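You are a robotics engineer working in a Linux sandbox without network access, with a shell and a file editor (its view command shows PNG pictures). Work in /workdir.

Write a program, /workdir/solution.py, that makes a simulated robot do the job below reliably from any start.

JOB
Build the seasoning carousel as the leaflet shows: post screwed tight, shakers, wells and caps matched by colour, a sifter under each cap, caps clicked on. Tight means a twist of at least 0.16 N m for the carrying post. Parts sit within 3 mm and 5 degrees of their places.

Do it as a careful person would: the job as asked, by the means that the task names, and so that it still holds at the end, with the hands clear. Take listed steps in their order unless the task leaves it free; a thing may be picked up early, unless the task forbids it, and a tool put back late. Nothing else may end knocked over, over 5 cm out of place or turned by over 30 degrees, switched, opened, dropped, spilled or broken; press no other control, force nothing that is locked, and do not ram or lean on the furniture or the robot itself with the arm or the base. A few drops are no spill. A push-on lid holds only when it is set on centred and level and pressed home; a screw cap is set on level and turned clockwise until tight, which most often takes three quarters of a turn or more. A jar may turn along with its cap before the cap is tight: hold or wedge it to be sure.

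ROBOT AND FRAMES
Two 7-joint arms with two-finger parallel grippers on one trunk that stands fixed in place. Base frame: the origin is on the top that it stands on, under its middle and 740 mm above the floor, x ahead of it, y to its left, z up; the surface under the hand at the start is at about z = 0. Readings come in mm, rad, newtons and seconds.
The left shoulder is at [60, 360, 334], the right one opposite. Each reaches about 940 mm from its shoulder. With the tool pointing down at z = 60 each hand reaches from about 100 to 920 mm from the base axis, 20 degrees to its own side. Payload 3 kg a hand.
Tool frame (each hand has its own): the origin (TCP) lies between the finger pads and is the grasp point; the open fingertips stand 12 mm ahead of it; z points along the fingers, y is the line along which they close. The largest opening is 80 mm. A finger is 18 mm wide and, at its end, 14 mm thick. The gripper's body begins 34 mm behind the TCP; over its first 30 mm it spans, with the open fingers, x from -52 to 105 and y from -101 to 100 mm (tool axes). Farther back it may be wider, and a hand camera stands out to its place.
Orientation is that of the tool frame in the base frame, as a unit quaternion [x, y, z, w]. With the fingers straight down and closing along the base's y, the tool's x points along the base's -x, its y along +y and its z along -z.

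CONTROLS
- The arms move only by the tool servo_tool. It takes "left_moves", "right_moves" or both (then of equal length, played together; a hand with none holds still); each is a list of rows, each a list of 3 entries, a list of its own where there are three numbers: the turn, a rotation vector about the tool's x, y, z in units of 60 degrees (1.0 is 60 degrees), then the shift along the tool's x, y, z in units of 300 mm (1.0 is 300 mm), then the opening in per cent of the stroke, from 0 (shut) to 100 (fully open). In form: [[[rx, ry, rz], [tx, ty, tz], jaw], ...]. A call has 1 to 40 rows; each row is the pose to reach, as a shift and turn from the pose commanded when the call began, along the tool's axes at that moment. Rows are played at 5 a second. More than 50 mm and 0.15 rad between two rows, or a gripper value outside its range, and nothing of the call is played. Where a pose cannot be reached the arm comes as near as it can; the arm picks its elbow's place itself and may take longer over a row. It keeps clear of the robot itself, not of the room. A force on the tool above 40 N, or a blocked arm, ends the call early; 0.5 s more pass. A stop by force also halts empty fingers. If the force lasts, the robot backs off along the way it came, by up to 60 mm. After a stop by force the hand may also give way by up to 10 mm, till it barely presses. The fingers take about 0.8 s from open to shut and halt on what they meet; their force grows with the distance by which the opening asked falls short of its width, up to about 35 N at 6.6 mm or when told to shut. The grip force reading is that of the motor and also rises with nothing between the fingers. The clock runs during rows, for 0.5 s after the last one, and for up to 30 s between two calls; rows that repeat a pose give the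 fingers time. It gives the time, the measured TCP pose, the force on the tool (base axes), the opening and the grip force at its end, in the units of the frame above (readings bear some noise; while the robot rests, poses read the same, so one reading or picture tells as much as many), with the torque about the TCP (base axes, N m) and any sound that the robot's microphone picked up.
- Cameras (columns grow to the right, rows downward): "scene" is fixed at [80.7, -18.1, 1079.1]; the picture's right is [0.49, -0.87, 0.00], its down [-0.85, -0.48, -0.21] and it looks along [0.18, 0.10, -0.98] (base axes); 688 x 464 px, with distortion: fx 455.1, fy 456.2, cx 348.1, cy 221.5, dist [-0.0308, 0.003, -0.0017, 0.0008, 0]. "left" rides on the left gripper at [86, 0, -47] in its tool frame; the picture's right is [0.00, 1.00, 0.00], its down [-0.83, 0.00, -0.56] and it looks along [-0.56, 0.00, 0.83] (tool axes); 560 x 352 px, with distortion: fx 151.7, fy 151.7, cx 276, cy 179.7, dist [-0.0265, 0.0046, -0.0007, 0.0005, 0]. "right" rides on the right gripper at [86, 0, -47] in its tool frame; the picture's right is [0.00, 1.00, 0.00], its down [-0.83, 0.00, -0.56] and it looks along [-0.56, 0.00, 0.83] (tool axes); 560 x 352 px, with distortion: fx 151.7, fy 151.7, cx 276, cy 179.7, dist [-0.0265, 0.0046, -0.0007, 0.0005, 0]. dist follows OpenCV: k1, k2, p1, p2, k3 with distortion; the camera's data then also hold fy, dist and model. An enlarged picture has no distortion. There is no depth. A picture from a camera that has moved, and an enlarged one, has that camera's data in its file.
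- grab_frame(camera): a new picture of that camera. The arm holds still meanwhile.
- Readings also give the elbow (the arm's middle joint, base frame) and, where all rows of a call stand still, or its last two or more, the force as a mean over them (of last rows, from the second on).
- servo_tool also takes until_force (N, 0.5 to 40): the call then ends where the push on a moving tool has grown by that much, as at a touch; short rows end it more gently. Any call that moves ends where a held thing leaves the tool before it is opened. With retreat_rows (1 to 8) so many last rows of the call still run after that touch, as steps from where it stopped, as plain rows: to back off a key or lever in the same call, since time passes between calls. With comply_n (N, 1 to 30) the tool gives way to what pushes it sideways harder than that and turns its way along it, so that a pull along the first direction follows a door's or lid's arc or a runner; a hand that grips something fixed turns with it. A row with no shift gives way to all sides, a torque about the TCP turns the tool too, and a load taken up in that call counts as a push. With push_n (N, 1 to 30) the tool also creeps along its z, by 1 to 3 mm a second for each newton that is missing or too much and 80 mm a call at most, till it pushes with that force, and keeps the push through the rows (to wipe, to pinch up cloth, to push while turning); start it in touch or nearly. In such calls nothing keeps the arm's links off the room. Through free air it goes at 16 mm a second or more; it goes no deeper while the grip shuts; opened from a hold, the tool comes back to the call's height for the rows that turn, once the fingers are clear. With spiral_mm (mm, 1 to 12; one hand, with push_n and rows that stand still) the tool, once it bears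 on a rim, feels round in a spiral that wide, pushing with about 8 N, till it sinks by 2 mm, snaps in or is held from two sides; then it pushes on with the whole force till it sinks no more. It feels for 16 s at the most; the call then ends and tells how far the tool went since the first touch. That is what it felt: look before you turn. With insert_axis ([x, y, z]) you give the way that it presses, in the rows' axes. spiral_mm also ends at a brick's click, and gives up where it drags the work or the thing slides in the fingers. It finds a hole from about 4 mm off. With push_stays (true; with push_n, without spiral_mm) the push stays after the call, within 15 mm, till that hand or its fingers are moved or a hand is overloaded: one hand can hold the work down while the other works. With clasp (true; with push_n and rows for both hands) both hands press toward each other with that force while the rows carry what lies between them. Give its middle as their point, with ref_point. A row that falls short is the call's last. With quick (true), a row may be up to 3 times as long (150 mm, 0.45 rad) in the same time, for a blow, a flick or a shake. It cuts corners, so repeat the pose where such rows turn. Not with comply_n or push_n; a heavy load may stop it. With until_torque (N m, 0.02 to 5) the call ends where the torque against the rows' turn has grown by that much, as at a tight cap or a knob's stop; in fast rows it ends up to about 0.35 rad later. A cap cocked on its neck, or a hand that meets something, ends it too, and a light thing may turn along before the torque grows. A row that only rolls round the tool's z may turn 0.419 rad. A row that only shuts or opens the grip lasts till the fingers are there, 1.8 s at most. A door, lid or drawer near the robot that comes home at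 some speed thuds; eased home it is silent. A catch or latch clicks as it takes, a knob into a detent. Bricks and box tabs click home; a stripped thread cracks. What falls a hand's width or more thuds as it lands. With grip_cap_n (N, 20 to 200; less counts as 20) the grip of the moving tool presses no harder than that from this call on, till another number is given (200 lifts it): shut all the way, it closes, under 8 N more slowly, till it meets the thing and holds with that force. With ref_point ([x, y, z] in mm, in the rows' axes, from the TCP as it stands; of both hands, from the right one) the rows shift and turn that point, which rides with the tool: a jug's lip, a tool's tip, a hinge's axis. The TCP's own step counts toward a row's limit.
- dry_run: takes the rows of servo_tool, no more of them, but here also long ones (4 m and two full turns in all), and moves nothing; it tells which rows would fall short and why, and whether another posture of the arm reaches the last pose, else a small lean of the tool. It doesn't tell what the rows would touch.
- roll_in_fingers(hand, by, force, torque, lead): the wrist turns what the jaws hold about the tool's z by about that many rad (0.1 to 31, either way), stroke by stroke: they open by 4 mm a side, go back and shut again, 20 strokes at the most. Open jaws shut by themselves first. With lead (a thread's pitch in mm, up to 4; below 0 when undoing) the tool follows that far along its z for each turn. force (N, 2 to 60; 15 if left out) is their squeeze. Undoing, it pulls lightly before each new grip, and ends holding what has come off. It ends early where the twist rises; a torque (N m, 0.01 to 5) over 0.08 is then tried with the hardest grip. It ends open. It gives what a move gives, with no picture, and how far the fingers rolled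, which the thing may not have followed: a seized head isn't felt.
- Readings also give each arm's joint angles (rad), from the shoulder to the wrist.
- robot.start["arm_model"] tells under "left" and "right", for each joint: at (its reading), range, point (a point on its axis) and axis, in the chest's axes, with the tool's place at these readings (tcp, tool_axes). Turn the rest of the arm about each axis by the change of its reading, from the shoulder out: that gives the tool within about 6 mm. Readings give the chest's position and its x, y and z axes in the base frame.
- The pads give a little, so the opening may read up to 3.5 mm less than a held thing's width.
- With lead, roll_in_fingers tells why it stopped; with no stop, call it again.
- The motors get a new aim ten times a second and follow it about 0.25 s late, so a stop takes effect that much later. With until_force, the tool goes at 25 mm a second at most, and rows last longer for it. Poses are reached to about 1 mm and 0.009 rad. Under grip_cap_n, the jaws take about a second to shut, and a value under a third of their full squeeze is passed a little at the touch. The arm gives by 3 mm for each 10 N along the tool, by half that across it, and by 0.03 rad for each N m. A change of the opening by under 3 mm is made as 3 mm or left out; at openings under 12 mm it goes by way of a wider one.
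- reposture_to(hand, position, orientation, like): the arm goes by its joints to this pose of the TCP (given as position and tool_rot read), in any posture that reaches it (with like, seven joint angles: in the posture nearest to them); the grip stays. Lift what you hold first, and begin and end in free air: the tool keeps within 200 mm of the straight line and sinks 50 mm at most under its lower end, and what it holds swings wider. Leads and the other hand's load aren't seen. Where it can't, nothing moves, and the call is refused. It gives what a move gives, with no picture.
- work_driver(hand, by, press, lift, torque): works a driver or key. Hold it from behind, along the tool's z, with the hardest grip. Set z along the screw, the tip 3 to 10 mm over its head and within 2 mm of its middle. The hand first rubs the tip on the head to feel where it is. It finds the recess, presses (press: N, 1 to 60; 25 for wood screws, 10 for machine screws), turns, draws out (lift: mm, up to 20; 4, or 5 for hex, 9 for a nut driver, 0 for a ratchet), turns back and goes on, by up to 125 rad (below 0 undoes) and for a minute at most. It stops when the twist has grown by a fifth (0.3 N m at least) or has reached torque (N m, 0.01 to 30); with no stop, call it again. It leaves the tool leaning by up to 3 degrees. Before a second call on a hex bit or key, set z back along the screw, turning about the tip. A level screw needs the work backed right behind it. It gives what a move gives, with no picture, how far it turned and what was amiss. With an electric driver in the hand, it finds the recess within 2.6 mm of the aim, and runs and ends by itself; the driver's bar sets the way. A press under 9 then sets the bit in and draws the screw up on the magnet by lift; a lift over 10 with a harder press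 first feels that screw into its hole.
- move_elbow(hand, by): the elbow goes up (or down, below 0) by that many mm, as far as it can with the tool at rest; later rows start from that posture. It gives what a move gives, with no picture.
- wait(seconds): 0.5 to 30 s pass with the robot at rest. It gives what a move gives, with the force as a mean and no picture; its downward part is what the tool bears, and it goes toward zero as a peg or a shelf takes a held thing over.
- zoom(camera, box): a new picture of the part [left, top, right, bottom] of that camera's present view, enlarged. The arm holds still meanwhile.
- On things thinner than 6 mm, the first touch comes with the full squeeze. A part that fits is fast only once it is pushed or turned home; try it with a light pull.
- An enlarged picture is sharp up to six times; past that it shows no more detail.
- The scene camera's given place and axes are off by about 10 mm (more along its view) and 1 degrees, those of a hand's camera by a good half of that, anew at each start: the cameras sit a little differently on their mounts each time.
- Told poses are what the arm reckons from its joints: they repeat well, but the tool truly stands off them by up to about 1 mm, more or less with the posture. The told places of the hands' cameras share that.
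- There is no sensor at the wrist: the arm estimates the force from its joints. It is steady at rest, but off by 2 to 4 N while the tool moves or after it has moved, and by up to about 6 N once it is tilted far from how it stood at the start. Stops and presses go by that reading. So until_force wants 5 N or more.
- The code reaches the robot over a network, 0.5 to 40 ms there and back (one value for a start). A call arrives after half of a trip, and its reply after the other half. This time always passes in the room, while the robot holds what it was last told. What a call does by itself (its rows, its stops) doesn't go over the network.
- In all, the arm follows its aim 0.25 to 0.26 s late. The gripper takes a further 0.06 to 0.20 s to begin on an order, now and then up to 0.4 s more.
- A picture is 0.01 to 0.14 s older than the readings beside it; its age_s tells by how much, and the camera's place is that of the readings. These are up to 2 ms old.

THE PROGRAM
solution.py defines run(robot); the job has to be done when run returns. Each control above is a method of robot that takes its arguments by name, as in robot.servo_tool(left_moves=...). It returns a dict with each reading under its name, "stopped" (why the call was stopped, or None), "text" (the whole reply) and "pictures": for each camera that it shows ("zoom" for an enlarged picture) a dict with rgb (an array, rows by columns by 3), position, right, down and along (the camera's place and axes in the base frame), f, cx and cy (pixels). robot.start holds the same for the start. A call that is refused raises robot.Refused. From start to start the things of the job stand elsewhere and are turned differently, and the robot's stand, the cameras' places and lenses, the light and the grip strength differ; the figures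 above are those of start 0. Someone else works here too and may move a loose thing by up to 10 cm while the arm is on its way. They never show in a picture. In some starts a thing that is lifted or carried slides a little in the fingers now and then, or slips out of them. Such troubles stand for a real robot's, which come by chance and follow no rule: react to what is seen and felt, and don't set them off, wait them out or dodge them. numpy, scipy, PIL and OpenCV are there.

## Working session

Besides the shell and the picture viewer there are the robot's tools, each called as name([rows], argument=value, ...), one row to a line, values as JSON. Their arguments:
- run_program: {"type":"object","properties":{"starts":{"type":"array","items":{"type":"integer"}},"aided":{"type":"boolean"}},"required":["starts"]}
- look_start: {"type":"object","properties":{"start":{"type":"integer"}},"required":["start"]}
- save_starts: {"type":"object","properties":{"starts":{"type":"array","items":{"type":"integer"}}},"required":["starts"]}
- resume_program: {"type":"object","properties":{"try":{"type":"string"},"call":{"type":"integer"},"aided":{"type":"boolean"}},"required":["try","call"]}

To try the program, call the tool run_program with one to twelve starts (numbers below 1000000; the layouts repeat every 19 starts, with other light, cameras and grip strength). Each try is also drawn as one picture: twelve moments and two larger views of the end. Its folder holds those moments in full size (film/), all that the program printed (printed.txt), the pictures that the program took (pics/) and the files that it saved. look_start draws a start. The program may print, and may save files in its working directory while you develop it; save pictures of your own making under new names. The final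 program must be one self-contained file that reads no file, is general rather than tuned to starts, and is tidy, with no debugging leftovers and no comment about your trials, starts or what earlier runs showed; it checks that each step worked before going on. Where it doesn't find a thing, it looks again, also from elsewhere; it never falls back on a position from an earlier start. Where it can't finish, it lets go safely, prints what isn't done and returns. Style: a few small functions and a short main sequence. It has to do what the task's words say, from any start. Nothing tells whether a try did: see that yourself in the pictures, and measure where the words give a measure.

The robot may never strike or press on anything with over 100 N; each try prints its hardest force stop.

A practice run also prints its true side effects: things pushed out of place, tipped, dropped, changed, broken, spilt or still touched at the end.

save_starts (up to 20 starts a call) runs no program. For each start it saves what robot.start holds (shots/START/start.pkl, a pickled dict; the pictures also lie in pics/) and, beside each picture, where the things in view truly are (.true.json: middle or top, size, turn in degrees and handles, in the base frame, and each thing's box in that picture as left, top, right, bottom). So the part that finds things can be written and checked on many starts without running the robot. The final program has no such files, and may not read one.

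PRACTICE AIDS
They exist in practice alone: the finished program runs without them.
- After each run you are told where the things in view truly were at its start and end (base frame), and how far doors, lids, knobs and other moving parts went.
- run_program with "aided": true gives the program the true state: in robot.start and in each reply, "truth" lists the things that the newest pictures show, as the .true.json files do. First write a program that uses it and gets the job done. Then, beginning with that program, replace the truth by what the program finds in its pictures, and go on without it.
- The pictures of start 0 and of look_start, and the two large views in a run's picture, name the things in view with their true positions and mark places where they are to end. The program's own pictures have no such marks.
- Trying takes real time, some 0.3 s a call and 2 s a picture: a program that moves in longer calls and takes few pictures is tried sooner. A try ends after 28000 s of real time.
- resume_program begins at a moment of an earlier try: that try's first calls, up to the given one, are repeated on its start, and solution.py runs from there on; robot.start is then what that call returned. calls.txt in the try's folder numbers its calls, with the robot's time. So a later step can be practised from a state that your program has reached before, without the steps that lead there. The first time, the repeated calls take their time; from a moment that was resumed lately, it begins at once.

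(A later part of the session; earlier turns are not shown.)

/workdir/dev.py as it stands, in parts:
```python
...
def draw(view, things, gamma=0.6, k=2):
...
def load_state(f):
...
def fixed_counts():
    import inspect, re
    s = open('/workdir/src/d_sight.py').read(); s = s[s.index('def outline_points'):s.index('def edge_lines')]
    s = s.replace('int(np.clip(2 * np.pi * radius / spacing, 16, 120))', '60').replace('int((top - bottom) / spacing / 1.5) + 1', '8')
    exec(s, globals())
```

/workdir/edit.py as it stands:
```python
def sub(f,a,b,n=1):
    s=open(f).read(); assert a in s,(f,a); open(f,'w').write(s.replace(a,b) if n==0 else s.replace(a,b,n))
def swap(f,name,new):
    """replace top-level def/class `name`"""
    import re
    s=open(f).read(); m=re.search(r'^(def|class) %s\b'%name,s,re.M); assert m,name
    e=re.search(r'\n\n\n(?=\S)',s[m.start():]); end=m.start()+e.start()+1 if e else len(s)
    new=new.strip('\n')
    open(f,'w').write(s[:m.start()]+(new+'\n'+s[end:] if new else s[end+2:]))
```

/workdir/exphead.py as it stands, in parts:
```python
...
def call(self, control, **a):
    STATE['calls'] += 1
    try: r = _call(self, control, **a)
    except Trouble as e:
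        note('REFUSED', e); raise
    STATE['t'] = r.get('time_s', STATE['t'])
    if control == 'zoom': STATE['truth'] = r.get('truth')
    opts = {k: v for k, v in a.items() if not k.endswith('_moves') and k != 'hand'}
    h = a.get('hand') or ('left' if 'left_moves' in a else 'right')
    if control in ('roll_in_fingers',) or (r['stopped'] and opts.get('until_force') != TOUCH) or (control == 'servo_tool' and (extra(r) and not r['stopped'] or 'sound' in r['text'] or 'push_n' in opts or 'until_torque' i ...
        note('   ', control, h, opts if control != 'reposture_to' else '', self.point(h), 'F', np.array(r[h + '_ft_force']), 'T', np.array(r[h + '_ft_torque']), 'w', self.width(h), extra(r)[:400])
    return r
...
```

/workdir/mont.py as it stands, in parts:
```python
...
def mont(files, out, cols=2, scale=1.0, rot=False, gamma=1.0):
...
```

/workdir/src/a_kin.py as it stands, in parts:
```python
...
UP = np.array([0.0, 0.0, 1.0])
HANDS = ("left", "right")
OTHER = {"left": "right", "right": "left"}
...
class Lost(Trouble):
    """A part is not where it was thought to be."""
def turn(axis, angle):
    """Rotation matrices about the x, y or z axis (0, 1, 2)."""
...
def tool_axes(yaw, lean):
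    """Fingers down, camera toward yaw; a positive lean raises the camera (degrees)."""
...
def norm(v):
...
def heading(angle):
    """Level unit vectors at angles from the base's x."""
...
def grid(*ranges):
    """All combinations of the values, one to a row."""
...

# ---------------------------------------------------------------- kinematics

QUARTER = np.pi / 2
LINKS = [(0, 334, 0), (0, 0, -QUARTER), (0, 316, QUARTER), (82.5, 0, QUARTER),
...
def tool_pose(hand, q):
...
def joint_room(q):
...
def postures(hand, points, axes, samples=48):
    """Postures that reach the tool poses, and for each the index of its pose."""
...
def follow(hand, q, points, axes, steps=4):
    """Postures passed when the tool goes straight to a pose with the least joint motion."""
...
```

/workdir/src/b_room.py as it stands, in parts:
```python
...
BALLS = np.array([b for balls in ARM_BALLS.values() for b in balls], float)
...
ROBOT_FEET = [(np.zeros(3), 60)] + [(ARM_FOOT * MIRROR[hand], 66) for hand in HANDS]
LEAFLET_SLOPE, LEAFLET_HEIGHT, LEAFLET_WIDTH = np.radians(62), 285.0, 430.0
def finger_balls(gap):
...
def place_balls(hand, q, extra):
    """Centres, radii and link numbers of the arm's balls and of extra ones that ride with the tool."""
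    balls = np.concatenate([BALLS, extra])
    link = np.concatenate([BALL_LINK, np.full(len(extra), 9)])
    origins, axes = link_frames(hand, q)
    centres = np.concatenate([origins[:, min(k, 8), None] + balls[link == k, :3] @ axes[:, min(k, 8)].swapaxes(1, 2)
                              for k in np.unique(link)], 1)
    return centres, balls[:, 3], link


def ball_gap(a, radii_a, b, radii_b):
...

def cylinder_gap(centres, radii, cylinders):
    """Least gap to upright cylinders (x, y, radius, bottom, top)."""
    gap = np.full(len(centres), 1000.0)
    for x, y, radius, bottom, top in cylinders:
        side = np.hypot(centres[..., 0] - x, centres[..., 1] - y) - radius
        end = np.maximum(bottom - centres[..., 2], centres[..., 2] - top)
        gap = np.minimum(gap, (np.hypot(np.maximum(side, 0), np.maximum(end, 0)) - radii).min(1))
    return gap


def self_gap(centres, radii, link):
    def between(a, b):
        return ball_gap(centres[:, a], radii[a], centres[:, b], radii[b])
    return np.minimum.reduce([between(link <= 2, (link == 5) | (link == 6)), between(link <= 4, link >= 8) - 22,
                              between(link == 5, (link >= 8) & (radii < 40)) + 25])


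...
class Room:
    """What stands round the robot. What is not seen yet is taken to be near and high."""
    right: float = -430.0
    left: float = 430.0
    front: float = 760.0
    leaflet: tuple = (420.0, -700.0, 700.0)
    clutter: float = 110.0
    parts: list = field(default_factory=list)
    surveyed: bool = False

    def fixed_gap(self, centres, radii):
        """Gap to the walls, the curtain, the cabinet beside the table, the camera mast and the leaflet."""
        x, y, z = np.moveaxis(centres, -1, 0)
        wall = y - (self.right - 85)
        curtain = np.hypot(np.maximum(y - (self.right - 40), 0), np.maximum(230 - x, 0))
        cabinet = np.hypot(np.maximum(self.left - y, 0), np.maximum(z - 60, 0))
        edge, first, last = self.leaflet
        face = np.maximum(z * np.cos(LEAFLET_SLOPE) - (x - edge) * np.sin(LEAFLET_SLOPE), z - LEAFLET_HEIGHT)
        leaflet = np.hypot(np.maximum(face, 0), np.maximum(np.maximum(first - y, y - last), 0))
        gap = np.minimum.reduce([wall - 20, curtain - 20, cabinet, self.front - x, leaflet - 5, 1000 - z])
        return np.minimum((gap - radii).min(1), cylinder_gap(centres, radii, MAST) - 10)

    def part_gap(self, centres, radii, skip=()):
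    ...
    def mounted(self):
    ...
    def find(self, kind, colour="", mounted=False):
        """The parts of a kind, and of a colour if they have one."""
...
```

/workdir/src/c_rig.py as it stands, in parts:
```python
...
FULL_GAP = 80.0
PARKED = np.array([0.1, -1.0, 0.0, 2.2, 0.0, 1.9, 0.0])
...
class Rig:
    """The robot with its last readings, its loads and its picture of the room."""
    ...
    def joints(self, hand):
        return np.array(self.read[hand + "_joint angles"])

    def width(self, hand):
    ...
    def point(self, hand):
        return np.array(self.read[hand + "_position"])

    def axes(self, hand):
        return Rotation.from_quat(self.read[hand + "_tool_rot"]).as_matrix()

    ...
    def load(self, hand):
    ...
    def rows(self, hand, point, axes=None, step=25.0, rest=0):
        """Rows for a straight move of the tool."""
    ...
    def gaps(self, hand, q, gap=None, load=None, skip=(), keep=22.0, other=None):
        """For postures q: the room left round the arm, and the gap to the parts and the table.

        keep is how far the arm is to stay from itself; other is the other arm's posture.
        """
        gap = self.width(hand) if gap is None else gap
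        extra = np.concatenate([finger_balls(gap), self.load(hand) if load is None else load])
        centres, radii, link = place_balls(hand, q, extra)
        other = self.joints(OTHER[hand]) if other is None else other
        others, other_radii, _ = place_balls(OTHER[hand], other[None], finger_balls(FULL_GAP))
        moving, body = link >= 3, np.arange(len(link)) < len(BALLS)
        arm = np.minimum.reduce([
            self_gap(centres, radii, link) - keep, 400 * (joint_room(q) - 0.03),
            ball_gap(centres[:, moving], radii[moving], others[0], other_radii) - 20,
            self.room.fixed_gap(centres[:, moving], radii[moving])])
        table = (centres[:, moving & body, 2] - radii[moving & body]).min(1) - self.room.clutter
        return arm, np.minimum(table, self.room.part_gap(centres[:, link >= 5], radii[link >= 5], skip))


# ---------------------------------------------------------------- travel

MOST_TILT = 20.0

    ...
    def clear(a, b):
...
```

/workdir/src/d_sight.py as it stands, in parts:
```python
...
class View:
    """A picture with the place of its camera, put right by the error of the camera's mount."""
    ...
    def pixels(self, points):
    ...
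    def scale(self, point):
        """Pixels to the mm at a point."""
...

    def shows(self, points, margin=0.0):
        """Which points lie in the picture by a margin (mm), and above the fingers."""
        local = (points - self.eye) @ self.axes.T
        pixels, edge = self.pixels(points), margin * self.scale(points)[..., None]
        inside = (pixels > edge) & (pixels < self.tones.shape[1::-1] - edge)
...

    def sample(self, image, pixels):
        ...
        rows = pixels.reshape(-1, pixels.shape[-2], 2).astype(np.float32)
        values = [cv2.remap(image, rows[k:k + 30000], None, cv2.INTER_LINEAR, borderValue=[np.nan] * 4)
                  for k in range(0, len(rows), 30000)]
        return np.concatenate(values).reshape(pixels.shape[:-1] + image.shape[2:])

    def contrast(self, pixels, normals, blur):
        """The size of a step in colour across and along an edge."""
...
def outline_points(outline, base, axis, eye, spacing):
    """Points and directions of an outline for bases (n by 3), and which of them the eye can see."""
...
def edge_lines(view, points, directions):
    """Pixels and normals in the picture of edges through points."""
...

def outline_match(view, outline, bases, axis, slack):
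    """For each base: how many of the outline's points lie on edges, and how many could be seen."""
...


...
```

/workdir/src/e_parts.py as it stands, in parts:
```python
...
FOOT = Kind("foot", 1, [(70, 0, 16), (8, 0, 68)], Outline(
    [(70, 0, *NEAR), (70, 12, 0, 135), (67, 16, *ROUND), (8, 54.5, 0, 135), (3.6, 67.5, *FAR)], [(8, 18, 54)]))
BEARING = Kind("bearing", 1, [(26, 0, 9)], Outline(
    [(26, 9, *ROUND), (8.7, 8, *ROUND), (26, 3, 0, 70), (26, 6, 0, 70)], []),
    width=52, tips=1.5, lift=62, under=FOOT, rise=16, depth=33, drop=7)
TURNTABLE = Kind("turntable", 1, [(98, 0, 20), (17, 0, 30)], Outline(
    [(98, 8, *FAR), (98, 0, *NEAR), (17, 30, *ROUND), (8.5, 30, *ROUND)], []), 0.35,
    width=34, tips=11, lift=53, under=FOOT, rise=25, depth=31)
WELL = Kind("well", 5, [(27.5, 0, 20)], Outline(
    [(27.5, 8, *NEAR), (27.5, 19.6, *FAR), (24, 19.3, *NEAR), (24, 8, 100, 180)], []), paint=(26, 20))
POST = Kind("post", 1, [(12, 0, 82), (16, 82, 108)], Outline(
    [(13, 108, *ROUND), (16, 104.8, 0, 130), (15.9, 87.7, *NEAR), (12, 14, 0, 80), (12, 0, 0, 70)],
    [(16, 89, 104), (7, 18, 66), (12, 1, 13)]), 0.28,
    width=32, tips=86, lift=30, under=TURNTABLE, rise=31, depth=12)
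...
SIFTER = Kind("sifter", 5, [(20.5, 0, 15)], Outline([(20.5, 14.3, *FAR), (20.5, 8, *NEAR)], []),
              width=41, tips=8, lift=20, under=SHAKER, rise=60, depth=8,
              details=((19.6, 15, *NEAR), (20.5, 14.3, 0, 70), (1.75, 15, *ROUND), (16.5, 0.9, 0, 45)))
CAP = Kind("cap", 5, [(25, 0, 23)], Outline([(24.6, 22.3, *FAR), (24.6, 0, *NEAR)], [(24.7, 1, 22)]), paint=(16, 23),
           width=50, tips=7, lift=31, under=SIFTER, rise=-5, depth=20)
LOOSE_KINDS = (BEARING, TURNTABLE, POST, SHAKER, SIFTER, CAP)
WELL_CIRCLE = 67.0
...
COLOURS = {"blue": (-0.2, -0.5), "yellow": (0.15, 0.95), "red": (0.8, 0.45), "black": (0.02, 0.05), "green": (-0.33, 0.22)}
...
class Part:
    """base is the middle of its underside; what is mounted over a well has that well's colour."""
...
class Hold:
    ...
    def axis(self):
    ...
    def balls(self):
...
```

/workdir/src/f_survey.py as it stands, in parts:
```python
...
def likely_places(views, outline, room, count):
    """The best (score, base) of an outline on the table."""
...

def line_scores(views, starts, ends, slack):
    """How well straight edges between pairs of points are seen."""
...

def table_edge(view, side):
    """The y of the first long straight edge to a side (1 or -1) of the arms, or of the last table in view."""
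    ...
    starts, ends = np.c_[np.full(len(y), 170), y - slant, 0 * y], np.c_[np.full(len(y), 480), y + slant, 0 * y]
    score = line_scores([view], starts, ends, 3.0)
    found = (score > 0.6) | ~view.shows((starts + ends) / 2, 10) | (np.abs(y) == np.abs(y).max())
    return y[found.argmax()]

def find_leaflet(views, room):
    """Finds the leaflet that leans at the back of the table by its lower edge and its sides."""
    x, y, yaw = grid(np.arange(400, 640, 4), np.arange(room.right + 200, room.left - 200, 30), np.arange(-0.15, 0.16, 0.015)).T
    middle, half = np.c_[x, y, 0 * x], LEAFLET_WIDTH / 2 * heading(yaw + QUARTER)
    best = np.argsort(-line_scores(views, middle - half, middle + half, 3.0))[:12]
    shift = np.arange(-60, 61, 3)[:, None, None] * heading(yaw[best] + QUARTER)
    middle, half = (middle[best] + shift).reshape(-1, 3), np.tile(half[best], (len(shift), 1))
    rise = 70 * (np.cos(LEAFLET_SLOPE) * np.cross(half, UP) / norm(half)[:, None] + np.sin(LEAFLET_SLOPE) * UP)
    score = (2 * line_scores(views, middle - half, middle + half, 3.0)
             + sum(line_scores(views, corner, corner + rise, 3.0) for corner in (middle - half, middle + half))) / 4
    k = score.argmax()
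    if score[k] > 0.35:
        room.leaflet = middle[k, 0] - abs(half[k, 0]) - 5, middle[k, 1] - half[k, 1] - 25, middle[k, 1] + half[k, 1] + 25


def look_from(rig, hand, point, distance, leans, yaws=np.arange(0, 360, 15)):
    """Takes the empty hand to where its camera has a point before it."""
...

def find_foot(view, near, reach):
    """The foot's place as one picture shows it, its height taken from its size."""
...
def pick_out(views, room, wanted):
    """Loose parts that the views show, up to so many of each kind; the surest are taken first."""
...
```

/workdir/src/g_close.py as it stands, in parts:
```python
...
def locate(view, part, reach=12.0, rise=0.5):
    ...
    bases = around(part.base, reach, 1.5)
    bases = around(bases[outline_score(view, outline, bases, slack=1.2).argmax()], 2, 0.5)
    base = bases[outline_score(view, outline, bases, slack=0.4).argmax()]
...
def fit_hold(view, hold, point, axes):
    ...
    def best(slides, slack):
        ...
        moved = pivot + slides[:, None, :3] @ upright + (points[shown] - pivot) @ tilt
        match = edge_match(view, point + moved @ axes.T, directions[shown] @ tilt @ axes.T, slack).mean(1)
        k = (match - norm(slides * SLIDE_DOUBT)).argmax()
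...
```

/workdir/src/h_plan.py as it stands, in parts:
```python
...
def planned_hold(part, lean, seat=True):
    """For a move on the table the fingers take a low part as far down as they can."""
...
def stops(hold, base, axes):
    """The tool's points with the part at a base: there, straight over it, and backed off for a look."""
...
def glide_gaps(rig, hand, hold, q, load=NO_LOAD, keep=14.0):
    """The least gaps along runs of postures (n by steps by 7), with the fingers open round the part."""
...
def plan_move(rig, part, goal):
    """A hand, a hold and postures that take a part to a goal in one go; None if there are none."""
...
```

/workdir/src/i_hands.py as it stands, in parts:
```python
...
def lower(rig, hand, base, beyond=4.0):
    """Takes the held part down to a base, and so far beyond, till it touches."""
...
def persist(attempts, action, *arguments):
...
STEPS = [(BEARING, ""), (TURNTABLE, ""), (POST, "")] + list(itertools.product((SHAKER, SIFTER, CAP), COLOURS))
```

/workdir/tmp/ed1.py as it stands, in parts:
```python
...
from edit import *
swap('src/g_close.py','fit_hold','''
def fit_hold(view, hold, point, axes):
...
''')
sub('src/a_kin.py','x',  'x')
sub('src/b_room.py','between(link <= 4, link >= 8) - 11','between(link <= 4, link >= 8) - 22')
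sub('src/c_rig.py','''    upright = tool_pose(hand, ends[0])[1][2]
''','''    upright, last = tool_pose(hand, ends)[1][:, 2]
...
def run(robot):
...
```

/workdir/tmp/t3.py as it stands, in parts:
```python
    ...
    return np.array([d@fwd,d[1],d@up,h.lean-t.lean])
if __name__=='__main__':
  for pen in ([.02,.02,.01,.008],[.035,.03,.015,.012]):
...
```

```bash
cd /workdir && (dmesg 2>/dev/null | grep -i -E "oom|killed" | tail -5); nproc; ls runs/022_start8/pics | tail -8; cat > tmp/t6.py <<'E'
import sys; sys.path[:0]=['.','tmp']
from dev import *
import tracemalloc, resource
d='runs/022_start8/pics/'
fs=sorted(glob.glob(d+'*zoom*.png'))
def view(f):
    j=json.load(open(f[:-4]+'.json')); j['rgb']=cv2.imread(f)[...,::-1].copy(); return View(j,np.zeros(6))
print(resource.getrusage(0).ru_maxrss/1e3)
rig=load_state('runs/022_start8/surveyed.pkl'); room=rig.room; room.parts=room.mounted()
V=[view(f) for f in fs]
tracemalloc.start()
def T(name,f,*a):
    tracemalloc.reset_peak(); t=time.time(); r=f(*a); print(name,'%.0f MB %.1f s'%(tracemalloc.get_traced_memory()[1]/1e6,time.time()-t), resource.getrusage(0).ru_maxrss/1e3); return r
T('leaf',find_leaflet,V[:2],room)
T('foot',likely_places,V[:2],FOOT.outline,room,3)
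T('find_foot',find_foot,V[3],room.parts[0].base,36)
T('pick',pick_out,V[-4:],room,{k:k.count for k in LOOSE_KINDS})
T('leaf',find_leaflet,V[-4:],room)
rig=load_state('runs/022_start8/surveyed.pkl')
T('plan',plan_move,rig,rig.room.find(TURNTABLE)[0],np.array([300,190,25.]))
E
python tmp/t6.py
```

```text
2
111_zoom.json
111_zoom.png
114_zoom.json
114_zoom.png
118_zoom.json
118_zoom.png
122_zoom.json
122_zoom.png
94.012
leaf 147 MB 0.7 s 327.344
foot 1011 MB 3.1 s 1210.964
find_foot 98 MB 0.3 s 1210.964
pick 791 MB 9.3 s 1210.964
leaf 213 MB 0.8 s 1210.964
plan 418 MB 3.1 s 1210.964
```

```bash
cd /workdir && cat > tmp/ed2.py <<'E'
import sys; sys.path[:0]=['.']
from edit import *
sub('src/a_kin.py','''

# ---------------------------------------------------------------- kinematics''','''

def in_chunks(function, rows, size):
    """Applies a function to a few rows at a time; its results are joined along their last axis."""
    return np.concatenate([function(rows[k:k + size]) for k in range(0, len(rows), size)], -1)


# ---------------------------------------------------------------- kinematics''')
swap('src/d_sight.py','outline_match','')
swap('src/d_sight.py','outline_score','''
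def outline_score(view, outline, bases, slack=1.0):
    """For each base, how well the picture has the outline of a thing that stands there."""
    def score(some):
        points, directions, shown = outline_points(outline, some, UP, view.eye, 3.0 + slack)
        return (edge_match(view, points, directions, blur) * shown).sum(1) / np.maximum(shown.sum(1), 1)

    blur = view.blur(bases, slack)
    return in_chunks(score, bases, 300)
''')
swap('src/d_sight.py','edge_match','''
def edge_match(view, points, directions, blur):
    """From -1 to 1, how well the picture has such edges."""
    across, along = view.contrast(*edge_lines(view, points, directions), blur)
    return np.nan_to_num((across - 2 * along) / (across + 2 * along + 0.06 ** 2))
''')
sub('src/d_sight.py','''    def shows(self''','''    def blur(self, points, slack):
        """The blur that lets edges lie off by a slack (mm) at the points."""
        return np.clip(round(2 * slack * self.scale(points.reshape(-1, 3).mean(0))) / 2, 1, 12)

    def shows(self''')
sub('src/d_sight.py','''        values = [cv2.remap(image, rows[k:k + 30000], None, cv2.INTER_LINEAR, borderValue=[np.nan] * 4)
                  for k in range(0, len(rows), 30000)]
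        return np.concatenate(values).reshape(pixels.shape[:-1] + image.shape[2:])''','''        values = cv2.remap(image, rows, None, cv2.INTER_LINEAR, borderValue=[np.nan] * 4)
        return values.reshape(pixels.shape[:-1] + image.shape[2:])''')
swap('src/f_survey.py','line_scores','''
def line_scores(views, starts, ends):
    """How well straight edges between pairs of points are seen."""
    def score(lines):
        points = lines[:, :1] + np.linspace(0, 1, 30)[:, None] * lines[:, 1:]
        total, count = 0.0, 5.0
        for view in views:
            shown = view.shows(points)
            total += (edge_match(view, points, lines[:, 1:] / 100, view.blur(starts + ends >> 1, 3.0)) * shown).sum(1)
            count += shown.sum(1)
        return total / count
    return in_chunks(score, np.stack([starts, ends - starts], 1), 3000)
'''.replace('starts + ends >> 1','(starts + ends) / 2'))
sub('src/f_survey.py','starts, ends, 3.0)','starts, ends)')
sub('src/f_survey.py','middle + half, 3.0)','middle + half)',0)
sub('src/f_survey.py','corner + rise, 3.0)','corner + rise)')
sub('src/g_close.py','directions[shown] @ tilt @ axes.T, slack)','directions[shown] @ tilt @ axes.T, view.blur(point, slack))')
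s=open('src/c_rig.py').read(); a=s.index('        gap = self.width(hand) if gap is None'); b=s.index('\n\n# ---------------------------------------------------------------- travel')
s=s[:a]+'''        def measure(some):
            centres, radii, link = place_balls(hand, some, extra)
            moving, body = link >= 3, np.arange(len(link)) < len(BALLS)
            arm = np.minimum.reduce([
                self_gap(centres, radii, link) - keep, 400 * (joint_room(some) - 0.03),
                ball_gap(centres[:, moving], radii[moving], others[0], other_radii) - 20,
                self.room.fixed_gap(centres[:, moving], radii[moving])])
            table = (centres[:, moving & body, 2] - radii[moving & body]).min(1) - self.room.clutter
            return arm, np.minimum(table, self.room.part_gap(centres[:, link >= 5], radii[link >= 5], skip))

        gap = self.width(hand) if gap is None else gap
        extra = np.concatenate([finger_balls(gap), self.load(hand) if load is None else load])
        other = self.joints(OTHER[hand]) if other is None else other
        others, other_radii, _ = place_balls(OTHER[hand], other[None], finger_balls(FULL_GAP))
        return in_chunks(measure, q, 100)
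'''+s[b:]
open('src/c_rig.py','w').write(s)
sub('src/b_room.py','''    return centres, balls[:, 3], link''','''    return centres.astype(np.float32), balls[:, 3].astype(np.float32), link''')
swap('src/b_room.py','cylinder_gap','''
def cylinder_gap(centres, radii, cylinders):
    """Least gap to upright cylinders (x, y, radius, bottom, top)."""
    x, y, radius, bottom, top = np.array(cylinders, np.float32).reshape(-1, 5).T[..., None, None]
    side = np.sqrt((centres[..., 0] - x) ** 2 + (centres[..., 1] - y) ** 2) - radius
    end = np.maximum(bottom - centres[..., 2], centres[..., 2] - top)
    return (np.sqrt(np.maximum(side, 0) ** 2 + np.maximum(end, 0) ** 2) - radii).min((0, 2), initial=1000)
''')
sub('src/b_room.py','''between(link <= 4, link >= 8) - 22,
''','''between(link <= 4, link >= 8) - 11,
                              between(link == 0, link >= 8) - 22,
''')
E
python tmp/ed2.py && python tmp/t6.py && cat > tmp/t7.py <<'E'
import sys; sys.path[:0]=['.','tmp']
from dev import *
import cProfile,pstats
rig=load_state('runs/021_start4/failed.pkl'); print(rig.room.leaflet, rig.room.left, rig.room.right)
post=rig.room.find(POST)[0]; hold=planned_hold(post,0)
axes = tool_axes(np.arange(0, 360, 7.5), hold.lean)
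grip, over, back = stops(hold, post.base, axes)
for hand in HANDS:
    q, index = postures(hand, grip, axes, 24)
    arm, parts = glide_gaps(rig, hand, hold, q[:, None]); print(hand,len(q),arm.max(),parts.max())
    c,r,l=place_balls(hand,q,finger_balls(42)); print(rig.room.fixed_gap(c[:,l>=3],r[l>=3]).max(), self_gap(c,r,l).max())
rig=load_state('runs/022_start8/surveyed.pkl')
cProfile.run("plan_move(rig,rig.room.find(TURNTABLE)[0],np.array([300,190,25.]))",'tmp/prof'); pstats.Stats('tmp/prof').sort_stats('tottime').print_stats(8)
E
python tmp/t7.py | cut -c1-150 | grep -v '^$'; grep -h SURVEY runs/022*/log.txt runs/021*/log.txt | cut -c1-75
```

```text
94.168
leaf 43 MB 0.5 s 208.24
foot 24 MB 1.7 s 208.24
find_foot 52 MB 0.2 s 219.876
pick 86 MB 7.3 s 254.596
leaf 96 MB 0.9 s 264.088
plan 86 MB 2.4 s 264.088
(420.0, -700.0, 700.0) 808.0 -436.0
left 336 -25.0 133.0
-25.0 82.534134
right 594 -25.0 133.0
-25.0 82.534134
Thu Dec 31 00:14:39 2026    tmp/prof
         159541 function calls in 1.500 seconds
   Ordered by: internal time
   List reduced from 203 to 8 due to restriction <8>
   ncalls  tottime  percall  cumtime  percall filename:lineno(function)
     1175    0.557    0.000    0.799    0.001 /workdir/src/b_room.py:50(ball_gap)
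     6388    0.278    0.000    0.278    0.000 {method 'reduce' of 'numpy.ufunc' objects}
      470    0.169    0.000    0.194    0.000 /workdir/src/b_room.py:55(cylinder_gap)
      580    0.073    0.000    0.156    0.000 /workdir/src/a_kin.py:88(link_frames)
      235    0.059    0.000    0.099    0.000 /workdir/src/b_room.py:82(fixed_gap)
      387    0.058    0.000    0.163    0.000 /workdir/src/b_room.py:40(place_balls)
      235    0.055    0.000    1.309    0.006 /workdir/src/c_rig.py:77(measure)
     8816    0.045    0.000    0.051    0.000 /workdir/src/a_kin.py:27(turn)
 100   131 SURVEY -432.0 804.0 [520.59   2.02 481.97] [('turntable', 380, -
 102   137 SURVEY -420.0 772.0 [427.28 148.68 623.86] [('turntable', 435, -
 100   134 SURVEY -856.0 404.0 [ 408.25 -271.81  207.76] [('turntable', 380
 100   132 SURVEY -528.0 696.0 [533.36 -54.89 424.92] [('turntable', 392, -
 102   134 SURVEY -724.0 520.0 [ 464.28 -172.9   306.91] [('turntable', 398
 101   134 SURVEY -412.0 796.0 [471.77 126.35 601.52] [('turntable', 435, -
 101   133 SURVEY -740.0 512.0 [ 541.06 -335.78  143.79] [('turntable', 392
 103   135 SURVEY -432.0 784.0 [523.55 -87.66 391.57] [('turntable', 383, -
 101   137 SURVEY -416.0 800.0 [499.29 102.47 581.26] [('turntable', 379, -
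 100   134 SURVEY -820.0 404.0 [ 491.19 -298.97  180.98] [('turntable', 414
 104   139 SURVEY -424.0 796.0 [532.73  70.1  549.91] [('turntable', 452, -
 102   135 SURVEY -436.0 808.0 [ 420. -700.  700.] [('turntable', 379, -26)
 102   135 SURVEY -428.0 788.0 [544.45 -56.54 422.68] [('turntable', 379, -
 103   135 SURVEY -568.0 640.0 [551.55 -82.98 396.97] [('turntable', 395, -
 103   135 SURVEY -420.0 792.0 [457.04 133.85 609.02] [('turntable', 395, -
```

```bash
cd /workdir && cat > tmp/t8.py <<'E'
import sys; sys.path[:0]=['.','tmp']
from dev import *
def view(f,rig=None):
    j=json.load(open(f[:-4]+'.json')); j['rgb']=cv2.imread(f)[...,::-1].copy(); return View(j,np.zeros(6))
fs=sorted(glob.glob('runs/021_start4/pics/*zoom*.png'))
V=[view(f) for f in fs[:22]]
print([v.eye.round() for v in V[:2]+V[18:22]])
mont([draw(v,[],k=1) for v in V[:2]+V[18:22]],'tmp/m.png',3,0.9,rot=True)
for n in range(19):
    for f in glob.glob(f'shots/{n}/pics/*scene*.true.json'):
        d=json.load(open(f)); d=d.get('things',d)
        print(n,[(t['name'],t.get('centre'),t.get('yaw')) for t in d if not any(k in t['name'] for k in ('shaker','sifter','post','turnt','bearing'))])
E
python tmp/t8.py | cut -c1-250
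```

```text
[array([325., 158., 430.]), array([ 325., -141.,  430.]), array([325., 595., 430.]), array([324., 329., 430.]), array([325.,  60., 430.]), array([ 325., -207.,  430.])]
0 []
1 []
2 []
3 []
4 []
5 []
6 []
7 []
8 []
9 []
10 []
11 []
12 []
13 []
14 []
15 []
16 []
17 []
18 []
```

View /workdir/tmp/m.png

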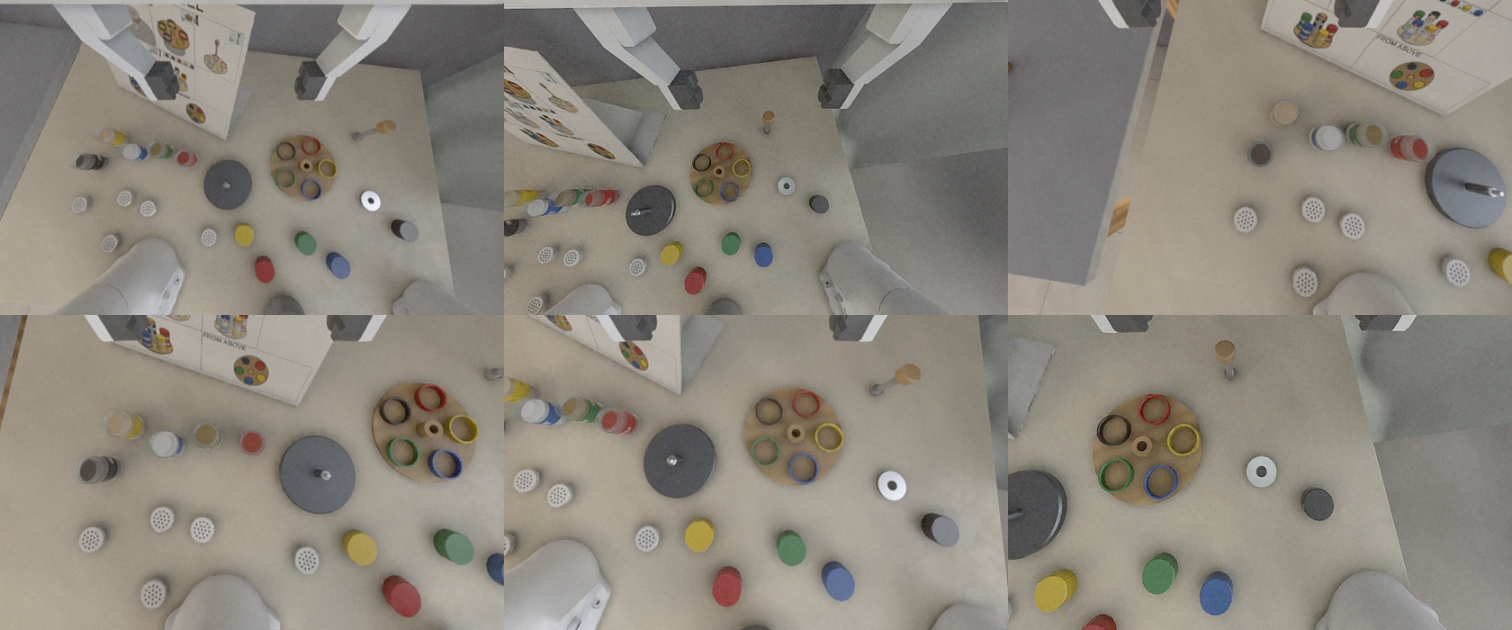

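```bash
cd /workdir && cat > tmp/ed3.py <<'E'
import sys; sys.path[:0]=['.']
from edit import *
swap('src/f_survey.py','find_leaflet','''
def find_leaflet(views, room):
    """Finds the leaflet that leans at the back of the table by its lower edge and its sides."""
    def edges(poses):
        middle, half = poses * [1, 1, 0], LEAFLET_WIDTH / 2 * heading(poses[:, 2] + QUARTER)
        return middle - half, middle + half

    poses = grid(np.arange(400, 640, 5), np.arange(room.right + 200, room.left - 200, 45), np.arange(-0.7, 0.7, 0.02))
    poses = poses[np.argsort(-line_scores(views, *edges(poses)))[:40]]
    poses = (poses + np.arange(-90, 91, 3)[:, None, None] * heading(poses[:, 2] + QUARTER)).reshape(-1, 3)
    rise = 70 * (np.cos(LEAFLET_SLOPE) * heading(poses[:, 2]) + np.sin(LEAFLET_SLOPE) * UP)
    score = 2 * line_scores(views, *edges(poses)) + sum(line_scores(views, end, end + rise) for end in edges(poses))
    if score.max() / 4 > 0.35:
        room.leaflet = (*poses[score.argmax()], LEAFLET_WIDTH + 40)
    return score.max()/4
''')
sub('src/b_room.py','leaflet: tuple = (420.0, -700.0, 700.0)','leaflet: tuple = (420.0, 0.0, 0.0, 1400.0)  # x, y and yaw of its lower edge, and its width')
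sub('src/b_room.py','''        edge, first, last = self.leaflet
        face = np.maximum(z * np.cos(LEAFLET_SLOPE) - (x - edge) * np.sin(LEAFLET_SLOPE), z - LEAFLET_HEIGHT)
        leaflet = np.hypot(np.maximum(face, 0), np.maximum(np.maximum(first - y, y - last), 0))
        gap = np.minimum.reduce([wall - 20, curtain - 20, cabinet, self.front - x, leaflet - 5, 1000 - z])''','''        *middle, yaw, width = self.leaflet
        behind, beside, _ = np.moveaxis((centres - [*middle, 0]) @ turn(2, yaw), -1, 0)
        face = np.maximum(z * np.cos(LEAFLET_SLOPE) - behind * np.sin(LEAFLET_SLOPE), z - LEAFLET_HEIGHT)
        leaflet = np.hypot(np.maximum(face, 0), np.maximum(np.abs(beside) - width / 2, 0))
        gap = np.minimum.reduce([wall - 20, curtain - 20, cabinet, self.front - x, leaflet - 10, 1000 - z])''')
E
python tmp/ed3.py; cat > tmp/t8.py <<'E'
import sys; sys.path[:0]=['.','tmp']
from dev import *
def view(f):
    j=json.load(open(f[:-4]+'.json')); j['rgb']=cv2.imread(f)[...,::-1].copy(); return View(j,np.zeros(6))
ims=[]; L={}
for n in range(19):
    d=sorted(glob.glob('runs/02[012]_start%d'%n))[-1]
    fs=sorted(glob.glob(d+'/pics/*zoom*.png'))
    V=[view(f) for f in fs[:2]]; room=Room(); room.left, room.right = table_edge(V[0], 1), table_edge(V[1], -1)
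    t=time.time(); s=find_leaflet(V,room); print(n,room.right,room.left,np.array(room.leaflet),'%.2f %.1fs'%(s,time.time()-t),end=' ')
    L[n]=(room.right,room.left,room.leaflet)
    if len(fs)>=22:
        r2=Room(room.right,room.left); s=find_leaflet([view(f) for f in fs[18:22]],r2); print(np.array(r2.leaflet),'%.2f'%s,end='')
    print()
    x,y,yaw,w=room.leaflet; v=V[0 if y>0 else 1]; im=draw(v,[],k=1)
    m=np.array([x,y,0]); h=215*heading(yaw+QUARTER); r=320*(np.cos(LEAFLET_SLOPE) * heading(yaw) + np.sin(LEAFLET_SLOPE) * UP)
    cv2.polylines(im,[v.pixels(np.array([m-h+r,m-h,m+h,m+h+r])).astype(np.int32)],False,(255,0,255),1)
    ims.append(im[100:])
pickle.dump(L,open('tmp/leaflets.pkl','wb'))
mont(ims,'tmp/m.png',4,0.7,rot=True)
E
python tmp/t8.py
```

```text
0 -432.0 804.0 [535. 239.   0. 470.] 0.74 0.7s [536.44 236.01   0.02 470.  ] 0.68
1 -808.0 416.0 [ 538.11 -226.66   -0.1   470.  ] 0.50 0.8s [ 544.79 -155.24   -0.1   470.  ] 0.71
2 -820.0 404.0 [500.24 -68.    -0.02 470.  ] 0.73 0.8s [501.14 -68.01  -0.02 470.  ] 0.76
3 -424.0 796.0 [540.96 313.01   0.02 470.  ] 0.76 0.8s [541.02 310.01   0.02 470.  ] 0.74
4 -436.0 808.0 [495.   422.28  -0.34 470.  ] 0.73 0.7s [497.6  419.35  -0.36 470.  ] 0.67
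5 -424.0 788.0 [556.44 190.03   0.04 470.  ] 0.63 0.7s [564.82 183.99   0.06 470.  ] 0.55
6 -568.0 640.0 [560. 160.   0. 470.] 0.73 0.7s [556.2  157.01   0.02 470.  ] 0.66
7 -420.0 792.0 [504.27 382.92  -0.28 470.  ] 0.69 0.7s [502.62 377.15  -0.28 470.  ] 0.62
8 -420.0 800.0 [529.04 331.96   0.08 470.  ] 0.72 0.8s [531.71 326.27   0.08 470.  ] 0.66
9 -812.0 396.0 [409.1  -57.03   0.06 470.  ] 0.62 0.7s [410.72 -44.99   0.04 470.  ] 0.63
10 -420.0 776.0 [463.94 409.1   -0.2  470.  ] 0.46 0.7s [472.14 373.74  -0.24 470.  ] 0.64
11 -432.0 784.0 [508.05 382.52  -0.3  470.  ] 0.71 0.7s 
12 -424.0 780.0 [479.5  345.87  -0.06 470.  ] 0.60 0.7s [478.92 343.03  -0.06 470.  ] 0.64
13 -856.0 404.0 [423.42 -37.9    0.06 470.  ] 0.68 0.7s [423.32 -29.03   0.04 470.  ] 0.67
14 -528.0 692.0 [543.68 187.99   0.02 470.  ] 0.70 0.8s [543.92 193.98   0.04 470.  ] 0.59
15 -728.0 520.0 [470.  60.   0. 470.] 0.58 0.8s [475.  63.   0. 470.] 0.66
16 -412.0 792.0 [509.54 375.04  -0.2  470.  ] 0.77 0.7s [510.73 380.92  -0.2  470.  ] 0.64
17 -740.0 508.0 [ 553.   -105.06   -0.04  470.  ] 0.69 0.8s [ 554.52 -101.99   -0.04  470.  ] 0.60
18 -432.0 784.0 [539.28 155.01  -0.04 470.  ] 0.65 0.7s [534.4  158.01  -0.04 470.  ] 0.54
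```

View /workdir/tmp/m.png

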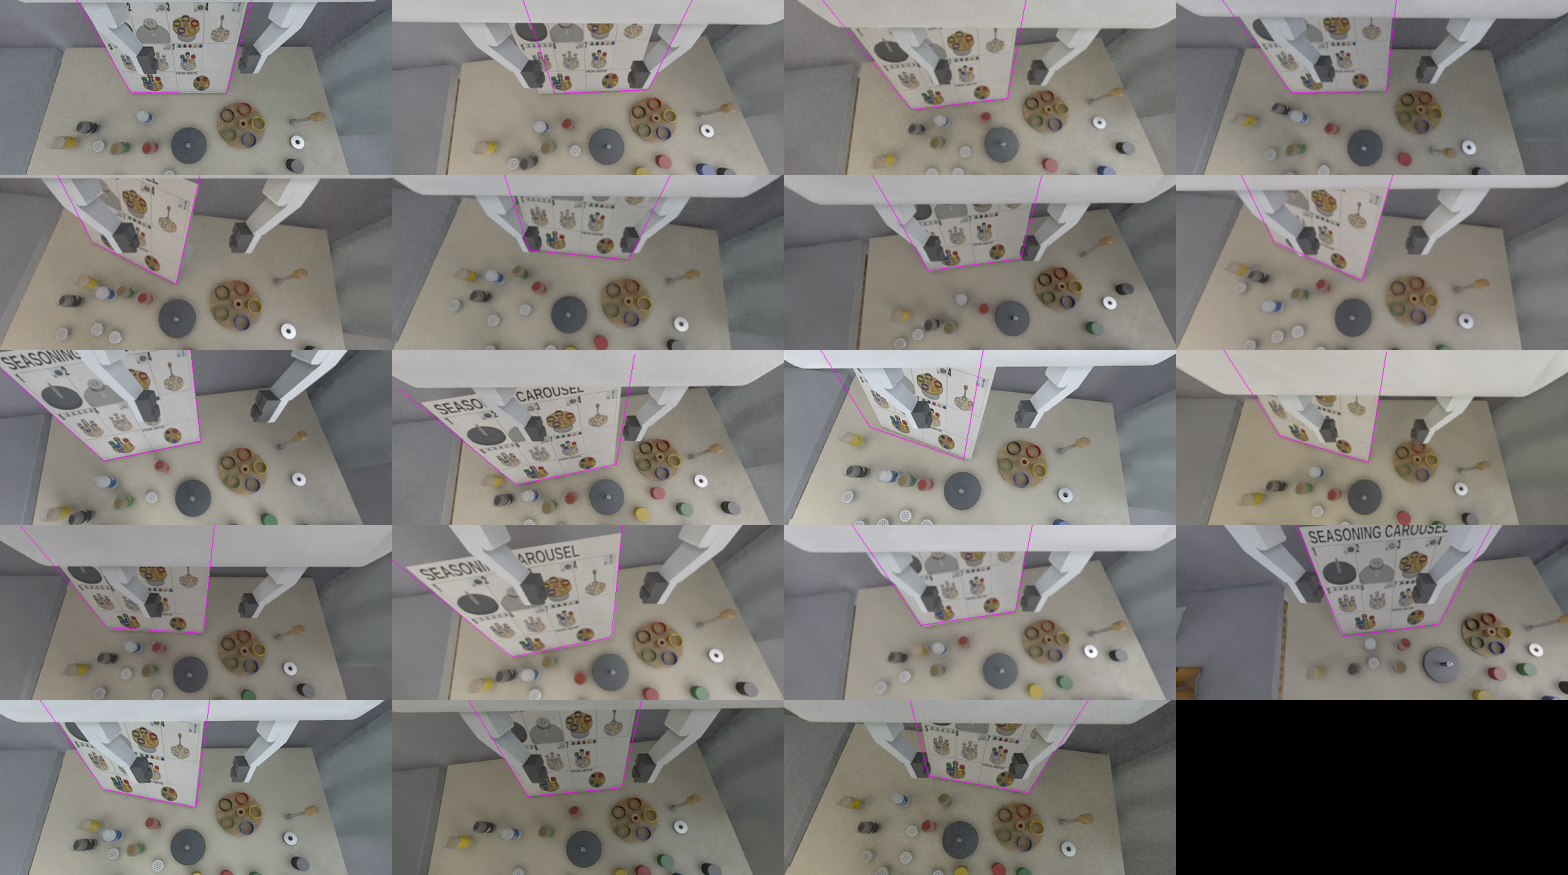

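```bash
cd /workdir && cat > tmp/ed4.py <<'E'
import sys; sys.path[:0]=['.']
from edit import *
sub('src/f_survey.py','def find_leaflet(views, room):','def find_leaflet(views, room, margin):')
sub('src/f_survey.py','''LEAFLET_WIDTH + 40)
    return score.max()/4
''','''LEAFLET_WIDTH + 2 * margin)
''')
sub('src/f_survey.py','''    find_leaflet(views, room)
    score''','''    find_leaflet(views, room, 80)
    score''')
sub('src/f_survey.py','''    find_leaflet(views, room)
    room.parts''','''    find_leaflet(views, room, 15)
    room.parts''')
E
python tmp/ed4.py; cat > tmp/mklay.py <<'E'
import sys; sys.path[:0]=['.','tmp']
from dev import *
def view(f):
    j=json.load(open(f[:-4]+'.json')); j['rgb']=cv2.imread(f)[...,::-1].copy(); return View(j,np.zeros(6))
L=pickle.load(open('tmp/leaflets.pkl','rb')); out={}
KN={'thrust bearing':BEARING,'carrying post':POST,'shaker cap':CAP,'sifter':SIFTER,'turntable':TURNTABLE}
for n in range(19):
    d=sorted(glob.glob('runs/02[012]_start%d'%n))[-1]
    fs=sorted(glob.glob(d+'/pics/*zoom*.png')); room=Room(*L[n][:2]); room.leaflet=L[n][2]
    V=[view(f) for f in fs[:2]]
    room.parts=[Part(FOOT,likely_places(V,FOOT.outline,room,3)[0][1],mounted=True)]
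    if len(fs)>=22: V=[view(f) for f in fs[18:22]]; find_leaflet(V,room,15)
    f=[f for f in (d+'/surveyed.pkl',d+'/state01.pkl') if glob.glob(f)]
    found=pick_out(V,room,{k:k.count for k in LOOSE_KINDS})
    if f:
        r=load_state(f[0]); found=[p for p in r.room.parts if not p.mounted]+[p for p in found if p.kind is BEARING and 'state' in f[0]]; room.parts=r.room.parts[:1]
    print(n,len(found),room.parts[0].base.round())
    out[n]=dict(room=(room.right,room.left,room.leaflet),parts=[(p.kind.name,p.base,p.colour,p.mounted) for p in room.parts+found])
pickle.dump(out,open('tmp/layouts.pkl','wb'))
E
python tmp/mklay.py | tr '\n' ';'
cat > sim.py <<'E'
"""Kinematics-only rehearsal of the whole plan: sim.py seed layouts..."""
import sys, os
os.environ['OMP_NUM_THREADS']=os.environ['OPENBLAS_NUM_THREADS']='1'
import pickle, glob, time
for f in sorted(glob.glob('/workdir/src/[a-y]_*.py')): exec(compile(open(f).read(), f, 'exec'))
np.set_printoptions(precision=2, suppress=True, linewidth=200)
KINDS={k.name:k for k in (FOOT,WELL)+LOOSE_KINDS}
class Fake:
    class Refused(Exception): pass
    def __init__(s,n):
        s.start=pickle.load(open(f'/workdir/shots/{n}/start.pkl','rb')); s.q={h:PARKED.copy() for h in HANDS}; s.w={h:80. for h in HANDS}; s.calls=0; s.grab=40
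    def reply(s):
        r=dict(stopped=None,text='heard: snap torque asked'); s.calls+=1
        for h in HANDS:
            p,a=tool_pose(h,s.q[h]); r.update({h+'_position':p,h+'_tool_rot':Rotation.from_matrix(a).as_quat(),h+'_joint angles':s.q[h],h+'_width':s.w[h],h+'_ft_force':np.zeros(3)})
        return r
    def reposture_to(s,hand,like,**k): s.q[hand]=np.array(like); return s.reply()
    def wait(s,**k): return s.reply()
    def servo_tool(s,left_moves=None,right_moves=None,**k):
        h='left' if left_moves else 'right'; r,t,j=(left_moves or right_moves)[-1]; p,a=tool_pose(h,s.q[h])
        s.q[h]=follow(h,s.q[h][None],(p+a@t*300)[None],(a@Rotation.from_rotvec(np.array(r)*np.pi/3).as_matrix())[None],8)[0,-1]
        s.w[h]=j*.8 if j else s.grab; return s.reply()
LOGS=[]; S={}
def look_at(rig,hand,part):
    if not part.mounted and part.base[2]<1 and not rig.hold[hand] and S['armed'] and S['rng'].random()<S['p']:
        for _ in range(200):
            b=part.base+S['rng'].uniform(40,100)*heading(np.array(S['rng'].uniform(0,7)))
            c,r=b[None,None]+10*UP,np.array([part.kind.radius])
            if rig.room.part_gap(c,r,(part,))[0]>25 and rig.room.fixed_gap(c,r)[0]>25 and b[0]>90 and min(norm(b-p)-x for p,x in ROBOT_FEET)>r+25 and rig.room.right+60<b[1]<rig.room.left-60:
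                LOGS.append('MOVED %s %s'%(part,b[:2].round())); part.base=b; raise Lost('moved')
    S['armed']=False
    return part.base
def look_at_hold(rig,hand): pass
def survey(rig): rig.room.surveyed=True
def find_wells(rig):
    t=rig.room.find(TURNTABLE,mounted=True)[0]; a=S['rng'].uniform(0,7)
    rig.room.parts+=[Part(WELL,t.base+WELL_CIRCLE*heading(np.array(a+k*2*np.pi/5)),c,True) for k,c in enumerate(COLOURS)]
def slide_on(rig,hand,seat): lower(rig,hand,seat,0.0); return True
screw_on=click_on=slide_on
_pick=pick
def pick(rig,move):
    rig.robot.grab=move.hold.part.kind.width; S['armed']=True; S['moves'].append(move); _pick(rig,move)
_put=put_down
def put_down(rig,hand,spot,p):
    part=rig.hold[hand].part; LOGS.append('aside %s %s>%s'%(part,part.base[:2].round().astype(int),spot[:2].round().astype(int))); _put(rig,hand,spot,p)
_fit=fit_part
def fit_part(rig,*a):
    try: _fit(rig,*a)
    except Trouble as e:
        if str(e)!='moved': LOGS.append('!! %s'%e)
        raise
def setup(n,seed):
    L=pickle.load(open('/workdir/tmp/layouts.pkl','rb'))[n]; robot=Fake(n); rig=Rig(robot); rig.call('wait'); room=rig.room
    room.right,room.left,room.leaflet=L['room']; room.parts=[Part(KINDS[t[0]],*t[1:]) for t in L['parts']]; room.clutter=0.; room.surveyed=True
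    rig.random=np.random.default_rng(seed); S.update(rng=np.random.default_rng(seed*100+n),p=0.12*(seed>0),moves=[],armed=False); LOGS.clear(); return rig
if __name__=='__main__':
    seed=int(sys.argv[1])
    for n in map(int,sys.argv[2:]):
        rig=setup(n,seed); t=time.time(); ok='ok'
        try:
            for kind,colour in STEPS: persist(4,fit_part,rig,kind,colour)
        except Trouble as e:
            ok='FAIL %s %s %s'%(kind.name,colour,[p.base[:2].round() for p in rig.room.find(kind,colour)]); pickle.dump([(p.kind.name,p.base,p.colour,p.mounted) for p in rig.room.parts],open('/workdir/tmp/fail%d.pkl'%n,'wb'))
        c=sorted((m.cost,m.hold.part.kind.name[:3]) for m in S['moves'])[-3:]
        print(n,ok,'%d calls %.0fs'%(rig.robot.calls,time.time()-t),' '.join('%s%.1f'%x[::-1] for x in c),'|','; '.join(dict.fromkeys(LOGS)),flush=True)
E
cat > simall.sh <<'E'
#!/bin/sh
python sim.py $1 0 2 4 6 8 10 12 14 16 18 > tmp/sa.txt 2>&1 &
python sim.py $1 1 3 5 7 9 11 13 15 17 > tmp/sb.txt 2>&1
wait; sort -n tmp/sa.txt tmp/sb.txt | sed 's/array//g; s/  */ /g; s/\[ /[/g' | cut -c1-${2:-330}
E
chmod +x simall.sh
```

```text
0 18 [300. 189.   0.];1 18 [ 300. -210.    0.];2 18 [ 301. -211.    0.];3 18 [301. 191.   0.];4 18 [299. 190.   0.];5 18 [299. 190.   0.];6 18 [299.  40.   0.];7 17 [301. 189.   0.];8 18 [300. 190.   0.];9 16 [ 298. -209.    0.];10 18 [300. 190.   0.];11 17 [298. 188.   0.];12 18 [297. 190.   0.];13 18 [ 300. -210.    0.];14 18 [300.  90.   0.];15 18 [ 300. -110.    0.];16 18 [300. 190.   0.];17 18 [ 301. -110.    0.];18 18 [300. 190.   0.];
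```

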